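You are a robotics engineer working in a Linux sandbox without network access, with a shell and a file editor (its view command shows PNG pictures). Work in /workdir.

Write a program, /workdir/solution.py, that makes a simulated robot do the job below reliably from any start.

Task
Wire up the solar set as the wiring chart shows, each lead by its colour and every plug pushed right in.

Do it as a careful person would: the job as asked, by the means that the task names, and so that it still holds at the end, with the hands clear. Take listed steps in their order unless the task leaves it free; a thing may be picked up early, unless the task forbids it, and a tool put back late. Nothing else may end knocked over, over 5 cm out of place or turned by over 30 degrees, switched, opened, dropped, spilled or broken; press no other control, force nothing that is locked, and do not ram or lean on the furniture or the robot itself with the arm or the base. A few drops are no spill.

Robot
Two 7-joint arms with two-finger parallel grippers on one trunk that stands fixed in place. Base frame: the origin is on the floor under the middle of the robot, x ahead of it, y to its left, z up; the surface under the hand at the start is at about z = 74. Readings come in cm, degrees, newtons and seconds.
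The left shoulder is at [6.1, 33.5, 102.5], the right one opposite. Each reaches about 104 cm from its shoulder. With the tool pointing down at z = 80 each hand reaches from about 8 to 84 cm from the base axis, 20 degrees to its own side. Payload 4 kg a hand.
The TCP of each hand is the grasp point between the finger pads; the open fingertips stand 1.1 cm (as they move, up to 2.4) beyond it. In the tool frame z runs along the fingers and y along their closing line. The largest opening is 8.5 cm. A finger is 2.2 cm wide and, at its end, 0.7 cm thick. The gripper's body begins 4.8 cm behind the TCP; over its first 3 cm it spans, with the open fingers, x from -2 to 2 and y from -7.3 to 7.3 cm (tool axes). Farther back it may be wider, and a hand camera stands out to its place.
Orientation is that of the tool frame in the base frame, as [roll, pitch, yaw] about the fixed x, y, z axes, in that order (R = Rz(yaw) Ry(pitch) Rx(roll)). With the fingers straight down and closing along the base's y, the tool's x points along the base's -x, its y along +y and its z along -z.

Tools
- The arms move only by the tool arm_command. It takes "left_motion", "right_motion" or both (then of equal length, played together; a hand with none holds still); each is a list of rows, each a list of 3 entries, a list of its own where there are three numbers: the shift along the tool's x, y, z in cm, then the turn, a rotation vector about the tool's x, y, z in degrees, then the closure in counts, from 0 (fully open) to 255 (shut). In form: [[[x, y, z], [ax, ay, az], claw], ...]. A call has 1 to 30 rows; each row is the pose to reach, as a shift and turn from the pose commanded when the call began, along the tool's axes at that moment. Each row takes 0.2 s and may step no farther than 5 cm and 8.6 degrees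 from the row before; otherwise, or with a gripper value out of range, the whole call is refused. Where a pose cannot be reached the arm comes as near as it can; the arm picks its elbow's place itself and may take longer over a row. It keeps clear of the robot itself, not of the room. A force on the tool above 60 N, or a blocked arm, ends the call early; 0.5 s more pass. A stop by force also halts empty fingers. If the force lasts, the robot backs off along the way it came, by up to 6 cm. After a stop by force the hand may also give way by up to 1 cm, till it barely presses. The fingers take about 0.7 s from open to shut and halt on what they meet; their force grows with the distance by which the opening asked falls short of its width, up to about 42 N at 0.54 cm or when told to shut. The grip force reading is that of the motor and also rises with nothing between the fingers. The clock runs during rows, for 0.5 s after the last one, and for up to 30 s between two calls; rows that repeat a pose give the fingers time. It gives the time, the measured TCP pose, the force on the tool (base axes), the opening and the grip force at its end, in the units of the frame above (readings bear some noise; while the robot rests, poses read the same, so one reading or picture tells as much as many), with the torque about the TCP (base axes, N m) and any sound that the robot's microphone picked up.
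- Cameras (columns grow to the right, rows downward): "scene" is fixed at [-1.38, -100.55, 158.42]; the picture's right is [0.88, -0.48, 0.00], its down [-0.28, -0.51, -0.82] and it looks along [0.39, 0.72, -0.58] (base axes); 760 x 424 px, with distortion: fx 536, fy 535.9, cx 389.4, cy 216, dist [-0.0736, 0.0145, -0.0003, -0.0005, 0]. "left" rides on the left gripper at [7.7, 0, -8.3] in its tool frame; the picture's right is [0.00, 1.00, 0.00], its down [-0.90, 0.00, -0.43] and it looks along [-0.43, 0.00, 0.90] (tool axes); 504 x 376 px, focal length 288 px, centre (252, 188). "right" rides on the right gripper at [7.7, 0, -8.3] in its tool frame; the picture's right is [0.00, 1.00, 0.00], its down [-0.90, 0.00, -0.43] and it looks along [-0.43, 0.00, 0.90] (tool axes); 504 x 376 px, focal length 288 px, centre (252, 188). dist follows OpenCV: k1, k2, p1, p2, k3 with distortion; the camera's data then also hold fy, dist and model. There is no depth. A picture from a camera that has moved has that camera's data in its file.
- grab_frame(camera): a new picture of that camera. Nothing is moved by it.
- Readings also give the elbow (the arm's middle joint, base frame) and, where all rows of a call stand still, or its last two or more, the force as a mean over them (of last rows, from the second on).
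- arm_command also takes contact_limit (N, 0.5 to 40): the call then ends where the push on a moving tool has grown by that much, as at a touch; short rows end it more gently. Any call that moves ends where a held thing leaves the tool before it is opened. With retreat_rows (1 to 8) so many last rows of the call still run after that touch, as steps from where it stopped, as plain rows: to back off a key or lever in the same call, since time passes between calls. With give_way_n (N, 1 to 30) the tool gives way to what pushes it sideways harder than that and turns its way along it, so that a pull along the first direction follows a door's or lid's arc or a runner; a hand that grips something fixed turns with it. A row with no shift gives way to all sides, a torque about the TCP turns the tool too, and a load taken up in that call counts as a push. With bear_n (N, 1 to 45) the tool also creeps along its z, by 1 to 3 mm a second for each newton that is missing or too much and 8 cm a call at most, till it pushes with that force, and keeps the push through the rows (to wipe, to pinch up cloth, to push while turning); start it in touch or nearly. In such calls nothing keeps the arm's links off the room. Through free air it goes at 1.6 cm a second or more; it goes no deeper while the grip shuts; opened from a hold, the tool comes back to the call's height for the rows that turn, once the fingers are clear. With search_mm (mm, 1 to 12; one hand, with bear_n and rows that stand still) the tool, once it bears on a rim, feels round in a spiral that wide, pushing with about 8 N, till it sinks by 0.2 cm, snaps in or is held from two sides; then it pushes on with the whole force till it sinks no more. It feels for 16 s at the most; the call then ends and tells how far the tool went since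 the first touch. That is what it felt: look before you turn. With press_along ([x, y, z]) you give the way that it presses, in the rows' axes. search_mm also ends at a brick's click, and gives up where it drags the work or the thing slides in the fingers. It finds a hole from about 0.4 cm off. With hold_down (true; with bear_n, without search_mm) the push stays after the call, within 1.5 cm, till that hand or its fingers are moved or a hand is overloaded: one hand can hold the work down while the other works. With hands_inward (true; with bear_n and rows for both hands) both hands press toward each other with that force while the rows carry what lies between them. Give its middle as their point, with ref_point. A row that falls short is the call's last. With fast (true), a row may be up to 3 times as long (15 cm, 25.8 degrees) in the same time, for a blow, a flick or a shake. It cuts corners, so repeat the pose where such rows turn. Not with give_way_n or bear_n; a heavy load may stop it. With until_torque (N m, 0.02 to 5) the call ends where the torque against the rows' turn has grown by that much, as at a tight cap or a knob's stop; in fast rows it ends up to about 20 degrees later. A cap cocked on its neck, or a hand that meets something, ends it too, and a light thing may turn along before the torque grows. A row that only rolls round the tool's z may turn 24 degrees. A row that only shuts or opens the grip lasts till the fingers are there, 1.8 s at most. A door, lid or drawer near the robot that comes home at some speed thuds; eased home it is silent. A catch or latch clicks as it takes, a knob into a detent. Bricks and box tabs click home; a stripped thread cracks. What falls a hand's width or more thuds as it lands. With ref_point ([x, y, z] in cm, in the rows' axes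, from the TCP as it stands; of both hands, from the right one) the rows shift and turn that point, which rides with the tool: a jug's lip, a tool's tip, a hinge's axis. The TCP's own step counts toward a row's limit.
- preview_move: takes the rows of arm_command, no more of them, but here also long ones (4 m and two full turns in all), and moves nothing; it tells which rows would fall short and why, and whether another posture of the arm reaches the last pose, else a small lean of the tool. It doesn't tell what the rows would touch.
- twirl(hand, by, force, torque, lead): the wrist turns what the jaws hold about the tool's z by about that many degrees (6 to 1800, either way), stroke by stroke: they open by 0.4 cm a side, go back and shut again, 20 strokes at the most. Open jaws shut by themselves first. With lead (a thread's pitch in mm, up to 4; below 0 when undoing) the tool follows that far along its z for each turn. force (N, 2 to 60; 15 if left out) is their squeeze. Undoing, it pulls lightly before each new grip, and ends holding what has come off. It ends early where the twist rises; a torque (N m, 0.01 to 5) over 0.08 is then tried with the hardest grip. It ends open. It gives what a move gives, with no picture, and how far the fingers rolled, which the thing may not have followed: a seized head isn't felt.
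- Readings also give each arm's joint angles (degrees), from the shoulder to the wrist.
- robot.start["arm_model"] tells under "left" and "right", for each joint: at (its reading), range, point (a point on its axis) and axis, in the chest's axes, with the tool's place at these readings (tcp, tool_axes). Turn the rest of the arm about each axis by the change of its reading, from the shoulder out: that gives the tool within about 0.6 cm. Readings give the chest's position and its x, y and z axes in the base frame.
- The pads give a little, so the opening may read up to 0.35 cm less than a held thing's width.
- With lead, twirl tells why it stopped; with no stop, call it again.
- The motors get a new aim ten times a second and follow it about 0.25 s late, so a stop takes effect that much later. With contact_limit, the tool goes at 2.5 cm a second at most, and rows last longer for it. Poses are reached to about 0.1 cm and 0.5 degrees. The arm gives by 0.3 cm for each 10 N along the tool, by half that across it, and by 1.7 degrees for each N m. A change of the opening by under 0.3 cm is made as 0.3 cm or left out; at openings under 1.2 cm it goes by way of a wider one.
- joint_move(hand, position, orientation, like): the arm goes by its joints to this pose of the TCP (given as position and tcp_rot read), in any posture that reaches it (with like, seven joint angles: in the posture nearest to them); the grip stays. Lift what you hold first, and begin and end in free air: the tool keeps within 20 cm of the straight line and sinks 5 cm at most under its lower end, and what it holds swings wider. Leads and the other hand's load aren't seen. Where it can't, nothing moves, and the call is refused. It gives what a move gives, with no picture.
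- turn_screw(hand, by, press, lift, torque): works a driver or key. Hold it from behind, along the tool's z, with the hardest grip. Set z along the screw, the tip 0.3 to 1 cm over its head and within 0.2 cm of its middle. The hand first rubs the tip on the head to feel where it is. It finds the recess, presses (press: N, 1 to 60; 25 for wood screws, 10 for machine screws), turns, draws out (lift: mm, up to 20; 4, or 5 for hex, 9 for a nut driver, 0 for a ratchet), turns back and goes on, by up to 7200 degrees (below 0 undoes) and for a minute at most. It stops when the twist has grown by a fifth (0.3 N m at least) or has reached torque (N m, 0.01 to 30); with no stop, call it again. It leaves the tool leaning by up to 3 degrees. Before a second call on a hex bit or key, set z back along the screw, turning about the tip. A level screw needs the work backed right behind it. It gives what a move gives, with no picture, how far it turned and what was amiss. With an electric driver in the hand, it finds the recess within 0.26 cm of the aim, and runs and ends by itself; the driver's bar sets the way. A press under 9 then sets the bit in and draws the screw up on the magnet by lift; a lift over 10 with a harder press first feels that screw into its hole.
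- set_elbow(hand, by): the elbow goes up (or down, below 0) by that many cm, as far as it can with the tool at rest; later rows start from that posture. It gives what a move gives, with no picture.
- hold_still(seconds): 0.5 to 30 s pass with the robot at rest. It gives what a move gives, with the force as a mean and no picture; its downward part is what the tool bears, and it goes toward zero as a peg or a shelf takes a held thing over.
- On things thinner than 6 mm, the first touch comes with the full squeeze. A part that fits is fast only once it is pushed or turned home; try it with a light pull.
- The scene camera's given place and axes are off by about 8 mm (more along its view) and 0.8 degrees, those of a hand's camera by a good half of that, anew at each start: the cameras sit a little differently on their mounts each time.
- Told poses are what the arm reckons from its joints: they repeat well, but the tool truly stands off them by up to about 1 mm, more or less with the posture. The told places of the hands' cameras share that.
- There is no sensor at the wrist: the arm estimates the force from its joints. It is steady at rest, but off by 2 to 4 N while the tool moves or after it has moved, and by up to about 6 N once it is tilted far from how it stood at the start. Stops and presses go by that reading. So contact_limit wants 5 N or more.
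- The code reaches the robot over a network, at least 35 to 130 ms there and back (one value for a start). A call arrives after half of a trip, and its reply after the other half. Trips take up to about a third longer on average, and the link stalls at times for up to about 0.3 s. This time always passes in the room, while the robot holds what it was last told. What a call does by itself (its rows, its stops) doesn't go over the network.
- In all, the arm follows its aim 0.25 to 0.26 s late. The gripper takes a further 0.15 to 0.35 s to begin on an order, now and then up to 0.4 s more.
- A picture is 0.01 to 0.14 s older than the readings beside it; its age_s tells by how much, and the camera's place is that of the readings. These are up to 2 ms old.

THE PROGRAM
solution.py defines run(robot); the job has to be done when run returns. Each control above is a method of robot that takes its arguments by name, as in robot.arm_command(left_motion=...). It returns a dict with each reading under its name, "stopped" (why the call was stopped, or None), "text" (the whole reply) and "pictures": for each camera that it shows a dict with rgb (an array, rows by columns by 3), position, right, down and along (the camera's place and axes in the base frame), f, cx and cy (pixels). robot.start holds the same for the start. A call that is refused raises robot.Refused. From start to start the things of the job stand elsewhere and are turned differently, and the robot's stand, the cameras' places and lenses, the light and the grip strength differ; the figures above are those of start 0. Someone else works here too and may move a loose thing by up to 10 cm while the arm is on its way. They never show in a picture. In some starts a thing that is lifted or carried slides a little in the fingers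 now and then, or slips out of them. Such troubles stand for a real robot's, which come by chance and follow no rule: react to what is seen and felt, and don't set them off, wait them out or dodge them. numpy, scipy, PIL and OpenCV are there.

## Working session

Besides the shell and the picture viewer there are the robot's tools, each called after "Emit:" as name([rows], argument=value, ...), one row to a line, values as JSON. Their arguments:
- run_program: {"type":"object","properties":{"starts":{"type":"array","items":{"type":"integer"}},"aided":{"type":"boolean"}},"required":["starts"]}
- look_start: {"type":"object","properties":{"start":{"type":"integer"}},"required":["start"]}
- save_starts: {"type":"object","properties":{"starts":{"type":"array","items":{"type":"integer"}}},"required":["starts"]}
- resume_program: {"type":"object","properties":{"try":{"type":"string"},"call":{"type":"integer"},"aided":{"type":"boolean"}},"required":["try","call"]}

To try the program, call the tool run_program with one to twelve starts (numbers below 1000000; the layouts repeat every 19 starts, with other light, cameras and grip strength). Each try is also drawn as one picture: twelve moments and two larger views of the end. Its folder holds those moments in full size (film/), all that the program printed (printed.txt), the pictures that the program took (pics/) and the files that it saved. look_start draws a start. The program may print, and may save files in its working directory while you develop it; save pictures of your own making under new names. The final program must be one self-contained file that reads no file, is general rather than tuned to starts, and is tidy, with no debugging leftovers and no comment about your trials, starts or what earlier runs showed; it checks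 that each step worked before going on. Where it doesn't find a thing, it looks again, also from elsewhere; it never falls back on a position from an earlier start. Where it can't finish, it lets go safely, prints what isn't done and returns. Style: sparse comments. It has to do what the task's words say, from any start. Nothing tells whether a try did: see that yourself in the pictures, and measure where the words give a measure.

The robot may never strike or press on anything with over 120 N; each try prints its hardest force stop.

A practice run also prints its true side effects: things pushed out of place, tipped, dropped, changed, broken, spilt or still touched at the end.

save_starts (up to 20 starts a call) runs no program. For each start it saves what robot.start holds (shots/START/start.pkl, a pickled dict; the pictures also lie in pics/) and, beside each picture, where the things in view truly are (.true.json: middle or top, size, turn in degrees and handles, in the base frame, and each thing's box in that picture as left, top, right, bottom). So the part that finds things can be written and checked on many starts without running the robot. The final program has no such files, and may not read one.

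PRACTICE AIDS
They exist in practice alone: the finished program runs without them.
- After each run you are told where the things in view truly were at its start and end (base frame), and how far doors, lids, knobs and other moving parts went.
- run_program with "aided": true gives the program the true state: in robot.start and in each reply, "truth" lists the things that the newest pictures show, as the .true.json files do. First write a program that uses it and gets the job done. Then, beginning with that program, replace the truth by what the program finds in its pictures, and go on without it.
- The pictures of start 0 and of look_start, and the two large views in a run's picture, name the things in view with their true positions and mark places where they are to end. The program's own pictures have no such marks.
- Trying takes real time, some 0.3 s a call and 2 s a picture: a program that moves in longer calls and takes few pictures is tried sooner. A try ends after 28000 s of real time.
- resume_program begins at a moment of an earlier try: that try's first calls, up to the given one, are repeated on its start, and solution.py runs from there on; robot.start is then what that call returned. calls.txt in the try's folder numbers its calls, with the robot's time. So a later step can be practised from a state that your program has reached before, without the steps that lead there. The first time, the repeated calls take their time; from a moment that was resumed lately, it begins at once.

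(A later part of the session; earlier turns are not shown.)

Emit:
run_program(starts=[342,343,344,345,346,347,348,349,350,351,352,353])

```text
start 342: the program ran to its end; ended at 1619 s after 860 calls; force stops 0; side effects: none; picture: runs/039_start342/film.png
truly, at the start (base frame, cm): yellow lead middle [55.1, 7.5, 74.3]; yellow plug middle [53.9, 17.8, 74.6], turned 19.0 degrees; yellow plug middle [58.0, 18.8, 74.6], turned -170.0 degrees; red lead middle [53.1, -15.4, 74.5]; red plug middle [45.4, -4.7, 74.6], turned 27.0 degrees; red plug middle [49.4, -3.3, 74.6], turned 14.0 degrees; black lead middle [57.6, -46.8, 74.5]; black plug middle [54.7, -33.7, 74.6], turned -170.0 degrees; black plug middle [59.2, -34.6, 74.6], turned -172.0 degrees; white lead middle [43.1, -8.6, 74.2]; white plug middle [36.7, 2.4, 74.6], turned -164.0 degrees; white plug middle [40.5, 4.2, 74.6], turned 35.0 degrees; blue lead middle [47.0, 14.5, 74.3]; blue plug middle [46.0, 27.5, 74.6], turned 168.0 degrees; blue plug middle [50.1, 27.1, 74.6], turned 98.0 degrees; orange lead middle [54.3, -13.3, 74.3]
truly, at the end (base frame, cm): yellow lead middle [49.5, 20.6, 76.7]; yellow plug middle [60.6, 10.8, 79.0], turned -90.0 degrees; yellow plug middle [60.6, 31.0, 79.0], turned 90.0 degrees; red lead middle [50.1, 8.9, 76.8]; red plug middle [60.6, 19.5, 79.0], turned 91.0 degrees; red plug middle [60.6, 7.0, 79.0], turned 90.0 degrees; black lead middle [49.9, -5.7, 77.1]; black plug middle [60.6, -10.8, 79.0], turned -90.0 degrees; black plug middle [60.6, 3.2, 79.0], turned -88.0 degrees; white lead middle [48.6, -10.0, 77.1]; white plug middle [60.6, -4.0, 79.0], turned 69.0 degrees; white plug middle [60.6, -17.8, 79.0], turned 90.0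 degrees; blue lead middle [49.4, -27.5, 76.0]; blue plug middle [60.6, -24.8, 79.0], turned 92.0 degrees; blue plug middle [60.6, -31.5, 79.0], turned -126.0 degrees; orange lead middle [54.2, -27.9, 77.3]
Setback with the red lead: the plug is not where it was.
Setback with the red lead: the plug is not where it was.
Setback with the black lead: the plug does not lie free.
Setback with the black lead: the plug does not lie free.
Setback with the black lead: stopped in row 5 (right hand): the force on the tool changed by as much as was asked; the commanded pose now lies on the row's line, as far along as the tool got.
Setback with the black lead: the plug did not go home.
Setback with the blue lead: the fingers did not get round the plug.
All leads are wired.

start 343: the program ran to its end; ended at 1579 s after 926 calls; force stops 0; side effects: none; picture: runs/039_start343/film.png
truly, at the start (base frame, cm): yellow lead middle [63.8, 17.5, 74.3]; yellow plug middle [62.4, 30.4, 74.6], turned 3.0 degrees; yellow plug middle [66.6, 30.1, 74.6], turned 167.0 degrees; red lead middle [57.1, -10.7, 74.2]; red plug middle [54.8, 2.0, 74.6], turned 93.0 degrees; red plug middle [59.0, 2.1, 74.6], turned 76.0 degrees; black lead middle [64.6, -38.4, 74.3]; black plug middle [62.5, -25.9, 74.6], turned -58.0 degrees; black plug middle [67.1, -25.3, 74.6], turned 11.0 degrees; white lead middle [50.4, -10.6, 74.3]; white plug middle [47.4, 2.1, 74.6], turned 160.0 degrees; white plug middle [51.6, 2.4, 74.6], turned 30.0 degrees; blue lead middle [53.5, 9.8, 74.3]; blue plug middle [49.6, 20.1, 74.6], turned 151.0 degrees; blue plug middle [53.4, 18.4, 74.6], turned -2.0 degrees; orange lead middle [63.1, -23.8, 74.3]
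truly, at the end (base frame, cm): yellow lead middle [59.3, 21.3, 76.8]; yellow plug middle [70.6, 10.8, 79.0], turned 82.0 degrees; yellow plug middle [70.6, 31.0, 79.0], turned 90.0 degrees; red lead middle [58.3, 13.2, 76.9]; red plug middle [70.6, 19.5, 79.0], turned -90.0 degrees; red plug middle [70.6, 7.0, 79.0], turned -114.0 degrees; black lead middle [63.4, -1.9, 77.8]; black plug middle [70.6, 3.2, 79.0], turned 95.0 degrees; black plug middle [70.6, -10.8, 79.0], turned -89.0 degrees; white lead middle [58.7, -9.5, 76.4]; white plug middle [70.6, -4.0, 79.0], turned 133.0 degrees; white plug middle [70.6, -17.8, 79.0], turned 93.0 degrees; blue lead middle [62.1, -33.5, 77.1]; blue plug middle [70.6, -24.8, 79.0], turned 103.0 degrees; blue plug middle [70.6, -31.5, 79.0], turned 88.0 degrees; orange lead middle [60.1, -25.7, 76.9]
Setback with the orange lead: the fingers did not get round the plug.
Setback with the orange lead: the plug did not come out.
Setback with the orange lead: the plug is not where it was.
Setback with the orange lead: the plug is not where it was.
All leads are wired.

start 344: the program ran to its end; ended at 1293 s after 696 calls; force stops 0; side effects: none; picture: runs/039_start344/film.png
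truly, at the start (base frame, cm): yellow lead middle [58.0, 1.3, 74.3]; yellow plug middle [56.5, 14.1, 74.6], turned 5.0 degrees; yellow plug middle [60.7, 13.9, 74.6], turned 167.0 degrees; red lead middle [51.3, -24.6, 74.5]; red plug middle [49.6, -12.4, 74.6], turned 173.0 degrees; red plug middle [53.8, -12.4, 74.6], turned 172.0 degrees; black lead middle [62.3, -49.6, 74.3]; black plug middle [58.6, -37.2, 74.6], turned 159.0 degrees; black plug middle [62.7, -36.7, 74.6], turned 37.0 degrees; white lead middle [40.1, -11.3, 74.3]; white plug middle [41.3, 1.6, 74.6], turned -12.0 degrees; white plug middle [44.5, 0.8, 74.6], turned -25.0 degrees; blue lead middle [46.6, 8.4, 74.3]; blue plug middle [48.0, 21.3, 74.6], turned 158.0 degrees; blue plug middle [52.0, 20.2, 74.6], turned 7.0 degrees; orange lead middle [55.0, -13.7, 74.3]
truly, at the end (base frame, cm): yellow lead middle [54.4, 15.8, 76.3]; yellow plug middle [65.6, 5.8, 79.0], turned 118.0 degrees; yellow plug middle [65.6, 26.0, 79.0], turned 90.0 degrees; red lead middle [53.7, 7.4, 76.5]; red plug middle [65.6, 14.5, 79.0], turned 90.0 degrees; red plug middle [65.6, 2.0, 79.0], turned 84.0 degrees; black lead middle [54.0, -9.5, 77.0]; black plug middle [65.6, -1.8, 79.0], turned -90.0 degrees; black plug middle [65.6, -15.8, 79.0], turned 90.0 degrees; white lead middle [53.3, -16.3, 76.6]; white plug middle [65.6, -9.0, 79.0], turned -89.0 degrees; white plug middle [65.6, -22.8, 79.0], turned -89.0 degrees; blue lead middle [53.7, -30.8, 77.8]; blue plug middle [65.6, -29.8, 79.0], turned 90.0 degrees; blue plug middle [65.6, -36.5, 79.0], turned 90.0 degrees; orange lead middle [54.8, -32.1, 76.5]
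Setback with the white lead: the plug does not lie free.
Setback with the white lead: the plug does not lie free.
All leads are wired.

start 345: the program ran to its end; ended at 1236 s after 652 calls; force stops 0; side effects: none; picture: runs/039_start345/film.png
truly, at the start (base frame, cm): yellow lead middle [70.8, -26.9, 74.3]; yellow plug middle [80.1, -18.0, 74.6], turned -51.0 degrees; yellow plug middle [82.5, -21.5, 74.6], turned 117.0 degrees; red lead middle [44.7, -46.6, 74.7]; red plug middle [49.3, -35.5, 74.6], turned -28.0 degrees; red plug middle [52.9, -37.7, 74.6], turned 147.0 degrees; black lead middle [33.2, -68.9, 74.3]; black plug middle [40.6, -58.3, 74.6], turned 113.0 degrees; black plug middle [43.6, -61.2, 74.6], turned -20.0 degrees; white lead middle [49.1, -36.3, 74.3]; white plug middle [50.9, -23.4, 74.6], turned 130.0 degrees; white plug middle [54.9, -24.6, 74.6], turned 0.0 degrees; blue lead middle [59.6, -26.3, 74.2]; blue plug middle [66.0, -14.8, 74.6], turned 130.0 degrees; blue plug middle [68.9, -17.9, 74.6], turned -12.0 degrees; orange lead middle [48.6, -50.5, 74.2]
truly, at the end (base frame, cm): yellow lead middle [71.3, -19.4, 76.5]; yellow plug middle [86.0, -20.9, 79.0], turned 45.0 degrees; yellow plug middle [71.7, -35.2, 79.0], turned 48.0 degrees; red lead middle [64.3, -26.2, 77.6]; red plug middle [69.0, -37.9, 79.0], turned 50.0 degrees; red plug middle [77.8, -29.0, 79.0], turned 44.0 degrees; black lead middle [55.0, -35.5, 77.6]; black plug middle [66.3, -40.6, 79.0], turned 47.0 degrees; black plug middle [56.4, -50.5, 79.0], turned 45.0 degrees; white lead middle [48.8, -41.1, 77.0]; white plug middle [61.2, -45.6, 79.0], turned 56.0 degrees; white plug middle [51.5, -55.4, 79.0],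 turned 45.0 degrees; blue lead middle [37.5, -56.1, 77.0]; blue plug middle [41.8, -65.1, 79.0], turned 46.0 degrees; blue plug middle [46.5, -60.3, 79.0], turned 50.0 degrees; orange lead middle [37.7, -55.0, 75.8]
Setback with the blue lead: the plug does not lie free.
All leads are wired.

start 346: the program ran to its end; ended at 1257 s after 663 calls; force stops 0; side effects: none; picture: runs/039_start346/film.png
truly, at the start (base frame, cm): yellow lead middle [62.8, 19.2, 74.3]; yellow plug middle [62.3, 32.1, 74.6], turned -2.0 degrees; yellow plug middle [66.5, 31.6, 74.6], turned 166.0 degrees; red lead middle [63.8, -18.7, 74.3]; red plug middle [56.3, -8.1, 74.6], turned -168.0 degrees; red plug middle [60.1, -6.3, 74.6], turned -168.0 degrees; black lead middle [67.0, -37.8, 74.3]; black plug middle [63.9, -26.0, 74.6], turned -169.0 degrees; black plug middle [67.8, -24.5, 74.6], turned -34.0 degrees; white lead middle [47.7, -7.7, 74.3]; white plug middle [48.2, 5.3, 74.6], turned 160.0 degrees; white plug middle [52.3, 4.4, 74.6], turned 10.0 degrees; blue lead middle [50.2, 15.9, 74.2]; blue plug middle [50.7, 28.6, 74.6], turned 166.0 degrees; blue plug middle [54.7, 27.7, 74.6], turned 5.0 degrees; orange lead middle [68.4, -11.2, 74.7]
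truly, at the end (base frame, cm): yellow lead middle [59.4, 21.6, 76.7]; yellow plug middle [70.6, 10.8, 79.0], turned -11.0 degrees; yellow plug middle [70.6, 31.0, 79.0], turned 90.0 degrees; red lead middle [63.2, 13.2, 78.2]; red plug middle [70.6, 19.5, 79.0], turned 91.0 degrees; red plug middle [70.6, 7.0, 79.0], turned -88.0 degrees; black lead middle [59.3, -0.9, 76.5]; black plug middle [70.6, 3.2, 79.0], turned 95.0 degrees; black plug middle [70.6, -10.8, 79.0], turned 90.0 degrees; white lead middle [58.5, -11.9, 77.1]; white plug middle [70.6, -17.8, 79.0], turned -90.0 degrees; white plug middle [70.6, -4.0, 79.0], turned -83.0 degrees; blue lead middle [58.9, -26.6, 76.6]; blue plug middle [70.6, -31.5, 79.0], turned 90.0 degrees; blue plug middle [70.6, -24.8, 79.0], turned 89.0 degrees; orange lead middle [60.1, -25.1, 76.8]
All leads are wired.

start 347: the program ran to its end; ended at 1225 s after 654 calls; force stops 0; side effects: none; picture: runs/039_start347/film.png
truly, at the start (base frame, cm): yellow lead middle [67.2, 20.6, 74.2]; yellow plug middle [63.6, 32.8, 74.6], turned 16.0 degrees; yellow plug middle [67.8, 33.7, 74.6], turned -171.0 degrees; red lead middle [47.3, -16.1, 74.2]; red plug middle [45.2, -3.3, 74.6], turned 171.0 degrees; red plug middle [49.4, -3.3, 74.6], turned 1.0 degrees; black lead middle [67.6, -32.8, 74.2]; black plug middle [64.1, -20.6, 74.6], turned -176.0 degrees; black plug middle [68.2, -19.7, 74.6], turned -172.0 degrees; white lead middle [51.6, -3.6, 74.4]; white plug middle [50.4, 9.2, 74.6], turned -177.0 degrees; white plug middle [53.5, 9.1, 74.6], turned 176.0 degrees; blue lead middle [52.9, 16.5, 74.2]; blue plug middle [46.0, 27.6, 74.6], turned 174.0 degrees; blue plug middle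 [50.1, 27.4, 74.6], turned 15.0 degrees; orange lead middle [66.6, -8.6, 74.2]
truly, at the end (base frame, cm): yellow lead middle [59.7, 26.4, 77.1]; yellow plug middle [70.6, 15.8, 79.0], turned -90.0 degrees; yellow plug middle [70.6, 36.0, 79.0], turned 90.0 degrees; red lead middle [58.5, 17.4, 76.6]; red plug middle [70.6, 24.5, 79.0], turned 93.0 degrees; red plug middle [70.6, 12.0, 79.0], turned -90.0 degrees; black lead middle [58.6, 2.5, 76.5]; black plug middle [70.6, 8.2, 79.0], turned 90.0 degrees; black plug middle [70.6, -5.8, 79.0], turned 92.0 degrees; white lead middle [59.0, -5.0, 77.0]; white plug middle [70.6, -12.8, 79.0], turned 50.0 degrees; white plug middle [70.6, 1.0, 79.0], turned 90.0 degrees; blue lead middle [58.3, -23.6, 77.3]; blue plug middle [70.6, -19.8, 79.0], turned 92.0 degrees; blue plug middle [70.6, -26.5, 79.0], turned 90.0 degrees; orange lead middle [60.0, -21.3, 76.1]
Setback with the black lead: the plug did not go home.
All leads are wired.

start 348: the program ran to its end; ended at 1142 s after 648 calls; force stops 0; side effects: none; picture: runs/039_start348/film.png
truly, at the start (base frame, cm): yellow lead middle [62.2, 24.0, 74.3]; yellow plug middle [62.9, 36.9, 74.6], turned -6.0 degrees; yellow plug middle [67.0, 36.0, 74.6], turned 158.0 degrees; red lead middle [61.3, -0.8, 74.3]; red plug middle [54.7, 10.4, 74.6], turned -174.0 degrees; red plug middle [58.6, 11.9, 74.6], turned -173.0 degrees; black lead middle [62.6, -30.1, 74.4]; black plug middle [63.6, -17.3, 74.6], turned -18.0 degrees; black plug middle [68.5, -18.3, 74.6], turned -38.0 degrees; white lead middle [46.1, 2.3, 74.3]; white plug middle [45.3, 15.2, 74.6], turned 150.0 degrees; white plug middle [49.5, 14.8, 74.6], turned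 20.0 degrees; blue lead middle [45.8, 23.4, 74.2]; blue plug middle [51.3, 35.1, 74.6], turned -34.0 degrees; blue plug middle [54.7, 32.7, 74.6], turned -34.0 degrees; orange lead middle [65.5, -7.1, 74.6]
truly, at the end (base frame, cm): yellow lead middle [61.7, 34.9, 77.1]; yellow plug middle [70.6, 46.0, 79.0], turned 89.0 degrees; yellow plug middle [70.6, 25.8, 79.0], turned -95.0 degrees; red lead middle [62.9, 24.1, 76.6]; red plug middle [70.6, 22.0, 79.0], turned -90.0 degrees; red plug middle [70.6, 34.5, 79.0], turned -89.0 degrees; black lead middle [59.0, 11.5, 77.5]; black plug middle [70.6, 18.2, 79.0], turned -93.0 degrees; black plug middle [70.6, 4.2, 79.0], turned 90.0 degrees; white lead middle [58.4, 3.5, 76.4]; white plug middle [70.6, 11.0, 79.0], turned -88.0 degrees; white plug middle [70.6, -2.8, 79.0], turned -115.0 degrees; blue lead middle [58.5, -13.0, 76.9]; blue plug middle [70.6, -16.5, 79.0], turned -92.0 degrees; blue plug middle [70.6, -9.8, 79.0], turned -91.0 degrees; orange lead middle [62.3, -12.1, 77.4]
Setback with the black lead: the cord is not where it was.
All leads are wired.

start 349: the program ran to its end; ended at 1149 s after 660 calls; force stops 0; side effects: none; picture: runs/039_start349/film.png
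truly, at the start (base frame, cm): yellow lead middle [56.4, 13.4, 74.3]; yellow plug middle [52.1, 25.7, 74.6], turned 16.0 degrees; yellow plug middle [56.2, 26.4, 74.6], turned -179.0 degrees; red lead middle [48.7, -5.9, 74.3]; red plug middle [50.8, 6.4, 74.6], turned 145.0 degrees; red plug middle [53.8, 6.3, 74.6], turned -7.0 degrees; black lead middle [57.5, -39.5, 74.3]; black plug middle [57.1, -26.5, 74.6], turned 158.0 degrees; black plug middle [61.2, -27.2, 74.6], turned 173.0 degrees; white lead middle [40.6, -0.5, 74.4]; white plug middle [40.3, 12.0, 74.6], turned -30.0 degrees; white plug middle [44.7, 11.6, 74.6], turned 163.0 degrees; blue lead middle [60.8, 26.5, 74.3]; blue plug middle [54.9, 38.0, 74.6], turned -169.0 degrees; blue plug middle [58.8, 39.3, 74.6], turned 111.0 degrees; orange lead middle [52.9, -12.3, 74.3]
truly, at the end (base frame, cm): yellow lead middle [54.6, 26.4, 76.9]; yellow plug middle [65.6, 15.8, 79.0], turned -102.0 degrees; yellow plug middle [65.6, 36.0, 79.0], turned 90.0 degrees; red lead middle [55.1, 16.7, 77.0]; red plug middle [65.6, 24.5, 79.0], turned 90.0 degrees; red plug middle [65.6, 12.0, 79.0], turned 90.0 degrees; black lead middle [57.0, 3.0, 77.5]; black plug middle [65.6, 8.2, 79.0], turned 96.0 degrees; black plug middle [65.6, -5.8, 79.0], turned -90.0 degrees; white lead middle [53.7, -5.7, 77.6]; white plug middle [65.6, 1.0, 79.0], turned -90.0 degrees; white plug middle [65.6, -12.8, 79.0], turned 100.0 degrees; blue lead middle [54.4, -21.2, 76.8]; blue plug middle [65.6, -26.5, 79.0], turned -90.0 degrees; blue plug middle [65.6, -19.8, 79.0], turned 90.0 degrees; orange lead middle [61.0, -21.4, 77.0]
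Setback with the black lead: the plug did not go home.
All leads are wired.

start 350: the program ran to its end; ended at 1220 s after 652 calls; force stops 0; side effects: none; picture: runs/039_start350/film.png
truly, at the start (base frame, cm): yellow lead middle [57.3, 2.7, 74.3]; yellow plug middle [58.2, 15.6, 74.6], turned -4.0 degrees; yellow plug middle [62.3, 14.7, 74.6], turned 158.0 degrees; red lead middle [57.7, -23.0, 74.4]; red plug middle [49.9, -12.5, 74.6], turned 31.0 degrees; red plug middle [54.2, -10.6, 74.6], turned -87.0 degrees; black lead middle [62.6, -46.3, 74.2]; black plug middle [58.0, -34.4, 74.6], turned -176.0 degrees; black plug middle [62.1, -33.2, 74.6], turned 138.0 degrees; white lead middle [40.9, -10.4, 74.2]; white plug middle [41.9, 2.5, 74.6], turned 150.0 degrees; white plug middle [46.0, 1.5, 74.6], turned -2.0 degrees; blue lead middle [54.7, 17.0, 74.2]; blue plug middle [53.0, 29.5, 74.6], turned -177.0 degrees; blue plug middle [57.2, 30.0, 74.6], turned 49.0 degrees; orange lead middle [58.8, -13.5, 74.3]
truly, at the end (base frame, cm): yellow lead middle [54.1, 15.4, 76.7]; yellow plug middle [65.5, 5.8, 79.0], turned 88.0 degrees; yellow plug middle [65.6, 26.0, 79.0], turned -102.0 degrees; red lead middle [61.4, 8.2, 78.6]; red plug middle [65.6, 14.5, 79.0], turned 90.0 degrees; red plug middle [65.5, 2.0, 79.1], turned -85.0 degrees; black lead middle [56.5, -4.5, 78.1]; black plug middle [65.6, -1.8, 79.0], turned 91.0 degrees; black plug middle [65.6, -15.8, 79.0], turned 85.0 degrees; white lead middle [60.3, -10.3, 76.3]; white plug middle [65.6, -22.8, 79.0], turned 93.0 degrees; white plug middle [65.6, -9.0, 79.0], turned -88.0 degrees; blue lead middle [57.9, -27.8, 78.0]; blue plug middle [65.6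, -36.5, 79.0], turned 90.0 degrees; blue plug middle [65.6, -29.8, 79.0], turned 90.0 degrees; orange lead middle [61.1, -30.6, 77.3]
Setback with the white lead: the plug does not lie free.
All leads are wired.

start 351: the program ran to its end; ended at 1390 s after 725 calls; force stops 0; side effects: none; picture: runs/039_start351/film.png
truly, at the start (base frame, cm): yellow lead middle [50.6, 26.6, 74.3]; yellow plug middle [48.5, 39.1, 74.6], turned 179.0 degrees; yellow plug middle [52.7, 39.6, 74.6], turned 179.0 degrees; red lead middle [41.9, -2.0, 74.3]; red plug middle [36.5, 10.4, 74.6], turned -38.0 degrees; red plug middle [42.6, 10.7, 74.6], turned 179.0 degrees; black lead middle [45.8, -30.3, 74.3]; black plug middle [49.0, -17.8, 74.6], turned 143.0 degrees; black plug middle [52.9, -19.5, 74.6], turned -11.0 degrees; white lead middle [36.6, 5.0, 74.3]; white plug middle [35.7, 17.9, 74.6], turned 168.0 degrees; white plug middle [40.0, 17.5, 74.6], turned 2.0 degrees; blue lead middle [46.2, 26.8, 74.3]; blue plug middle [39.6, 37.8, 74.6], turned 25.0 degrees; blue plug middle [42.7, 39.2, 74.6], turned 22.0 degrees; orange lead middle [53.2, 2.1, 74.2]
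truly, at the end (base frame, cm): yellow lead middle [51.7, 38.4, 75.8]; yellow plug middle [55.6, 25.8, 79.0], turned 106.0 degrees; yellow plug middle [55.6, 46.0, 79.0], turned -87.0 degrees; red lead middle [49.1, 23.9, 76.4]; red plug middle [55.6, 22.0, 79.0], turned -90.0 degrees; red plug middle [55.6, 34.5, 79.0], turned -111.0 degrees; black lead middle [43.6, 11.7, 76.6]; black plug middle [55.6, 4.2, 79.0], turned -90.0 degrees; black plug middle [55.6, 18.2, 79.0], turned 95.0 degrees; white lead middle [43.7, 4.7, 77.3]; white plug middle [55.6, -2.8, 79.0], turned -90.0 degrees; white plug middle [55.6, 11.0, 79.0], turned 90.0 degrees; blue lead middle [44.7, -13.8, 77.0]; blue plug middle [55.6, -9.8, 79.0], turned -89.0 degrees; blue plug middle [55.6, -16.5, 79.0], turned -90.0 degrees; orange lead middle [48.0, -12.3, 77.2]
Setback with the black lead: the plug did not go home.
All leads are wired.

start 352: the program ran to its end; ended at 1443 s after 751 calls; force stops 0; side effects: none; picture: runs/039_start352/film.png
truly, at the start (base frame, cm): yellow lead middle [48.6, 17.3, 74.3]; yellow plug middle [49.0, 30.2, 74.6], turned -5.0 degrees; yellow plug middle [53.2, 29.4, 74.6], turned 159.0 degrees; red lead middle [42.3, -21.2, 74.3]; red plug middle [39.0, -9.7, 74.6], turned 9.0 degrees; red plug middle [43.2, -9.2, 74.6], turned 165.0 degrees; black lead middle [49.9, -50.6, 74.3]; black plug middle [49.3, -37.7, 74.6], turned 150.0 degrees; black plug middle [53.5, -38.1, 74.6], turned 19.0 degrees; white lead middle [39.6, -11.9, 74.3]; white plug middle [31.5, -1.8, 74.6], turned -170.0 degrees; white plug middle [35.2, 0.3, 74.6], turned 55.0 degrees; blue lead middle [40.3, 4.5, 74.2]; blue plug middle [39.1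, 17.6, 74.6], turned 167.0 degrees; blue plug middle [43.2, 16.9, 74.6], turned 40.0 degrees; orange lead middle [51.8, -21.8, 74.2]
truly, at the end (base frame, cm): yellow lead middle [44.2, 16.3, 77.0]; yellow plug middle [55.6, 5.8, 79.0], turned 99.0 degrees; yellow plug middle [55.6, 26.0, 79.0], turned 90.0 degrees; red lead middle [44.7, 11.6, 78.6]; red plug middle [55.6, 2.0, 79.0], turned 90.0 degrees; red plug middle [55.6, 14.5, 79.1], turned 89.0 degrees; black lead middle [43.4, -8.7, 76.6]; black plug middle [55.6, -1.8, 79.0], turned -90.0 degrees; black plug middle [55.6, -15.8, 79.0], turned 94.0 degrees; white lead middle [43.5, -15.1, 76.3]; white plug middle [55.6, -9.0, 79.0], turned -87.0 degrees; white plug middle [55.6, -22.8, 79.0], turned 91.0 degrees; blue lead middle [44.2, -34.3, 77.4]; blue plug middle [55.6, -29.8, 79.0], turned 88.0 degrees; blue plug middle [55.6, -36.5, 79.0], turned -94.0 degrees; orange lead middle [47.7, -32.5, 77.7]
Setback with the black lead: the cord is not where it was.
Setback with the green lead: the plug does not lie free.
All leads are wired.

start 353: the program ran to its end; ended at 1221 s after 686 calls; force stops 0; side effects: none; picture: runs/039_start353/film.png
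truly, at the start (base frame, cm): yellow lead middle [54.7, 32.5, 74.3]; yellow plug middle [54.2, 45.4, 74.6], turned -1.0 degrees; yellow plug middle [58.4, 44.9, 74.6], turned 163.0 degrees; red lead middle [46.4, -3.8, 74.3]; red plug middle [44.6, 8.9, 74.6], turned -9.0 degrees; red plug middle [48.7, 8.0, 74.6], turned 85.0 degrees; black lead middle [57.0, -29.1, 74.2]; black plug middle [53.4, -16.9, 74.6], turned -175.0 degrees; black plug middle [57.5, -16.0, 74.6], turned 19.0 degrees; white lead middle [43.0, 10.7, 74.3]; white plug middle [38.0, 22.7, 74.6], turned 168.0 degrees; white plug middle [42.1, 23.6, 74.6], turned 36.0 degrees; blue lead middle [34.9, 35.6, 74.2]; blue plug middle [39.6, 47.6, 74.6], turned -30.0 degrees; blue plug middle [43.2, 45.5, 74.6], turned -30.0 degrees; orange lead middle [52.9, 6.1, 74.2]
truly, at the end (base frame, cm): yellow lead middle [51.2, 35.4, 76.4]; yellow plug middle [60.6, 46.0, 79.0], turned -88.0 degrees; yellow plug middle [60.6, 25.8, 79.0], turned 92.0 degrees; red lead middle [52.1, 23.6, 77.7]; red plug middle [60.6, 22.0, 79.0], turned -90.0 degrees; red plug middle [60.6, 34.5, 79.0], turned -87.0 degrees; black lead middle [48.4, 11.8, 76.7]; black plug middle [60.6, 18.2, 79.0], turned -90.0 degrees; black plug middle [60.6, 4.2, 79.0], turned -95.0 degrees; white lead middle [48.5, 4.8, 77.2]; white plug middle [60.6, -2.8, 79.0], turned 93.0 degrees; white plug middle [60.6, 11.0, 79.0], turned 90.0 degrees; blue lead middle [48.1, -14.2, 76.7]; blue plug middle [60.6, -9.8, 79.0], turned -91.0 degrees; blue plug middle [60.6, -16.5, 79.0], turned -90.0 degrees; orange lead middle [53.2, -12.3, 76.8]
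Setback with the black lead: the plug is not where it was.
Setback with the black lead: the plug is not where it was.
All leads are wired.
```

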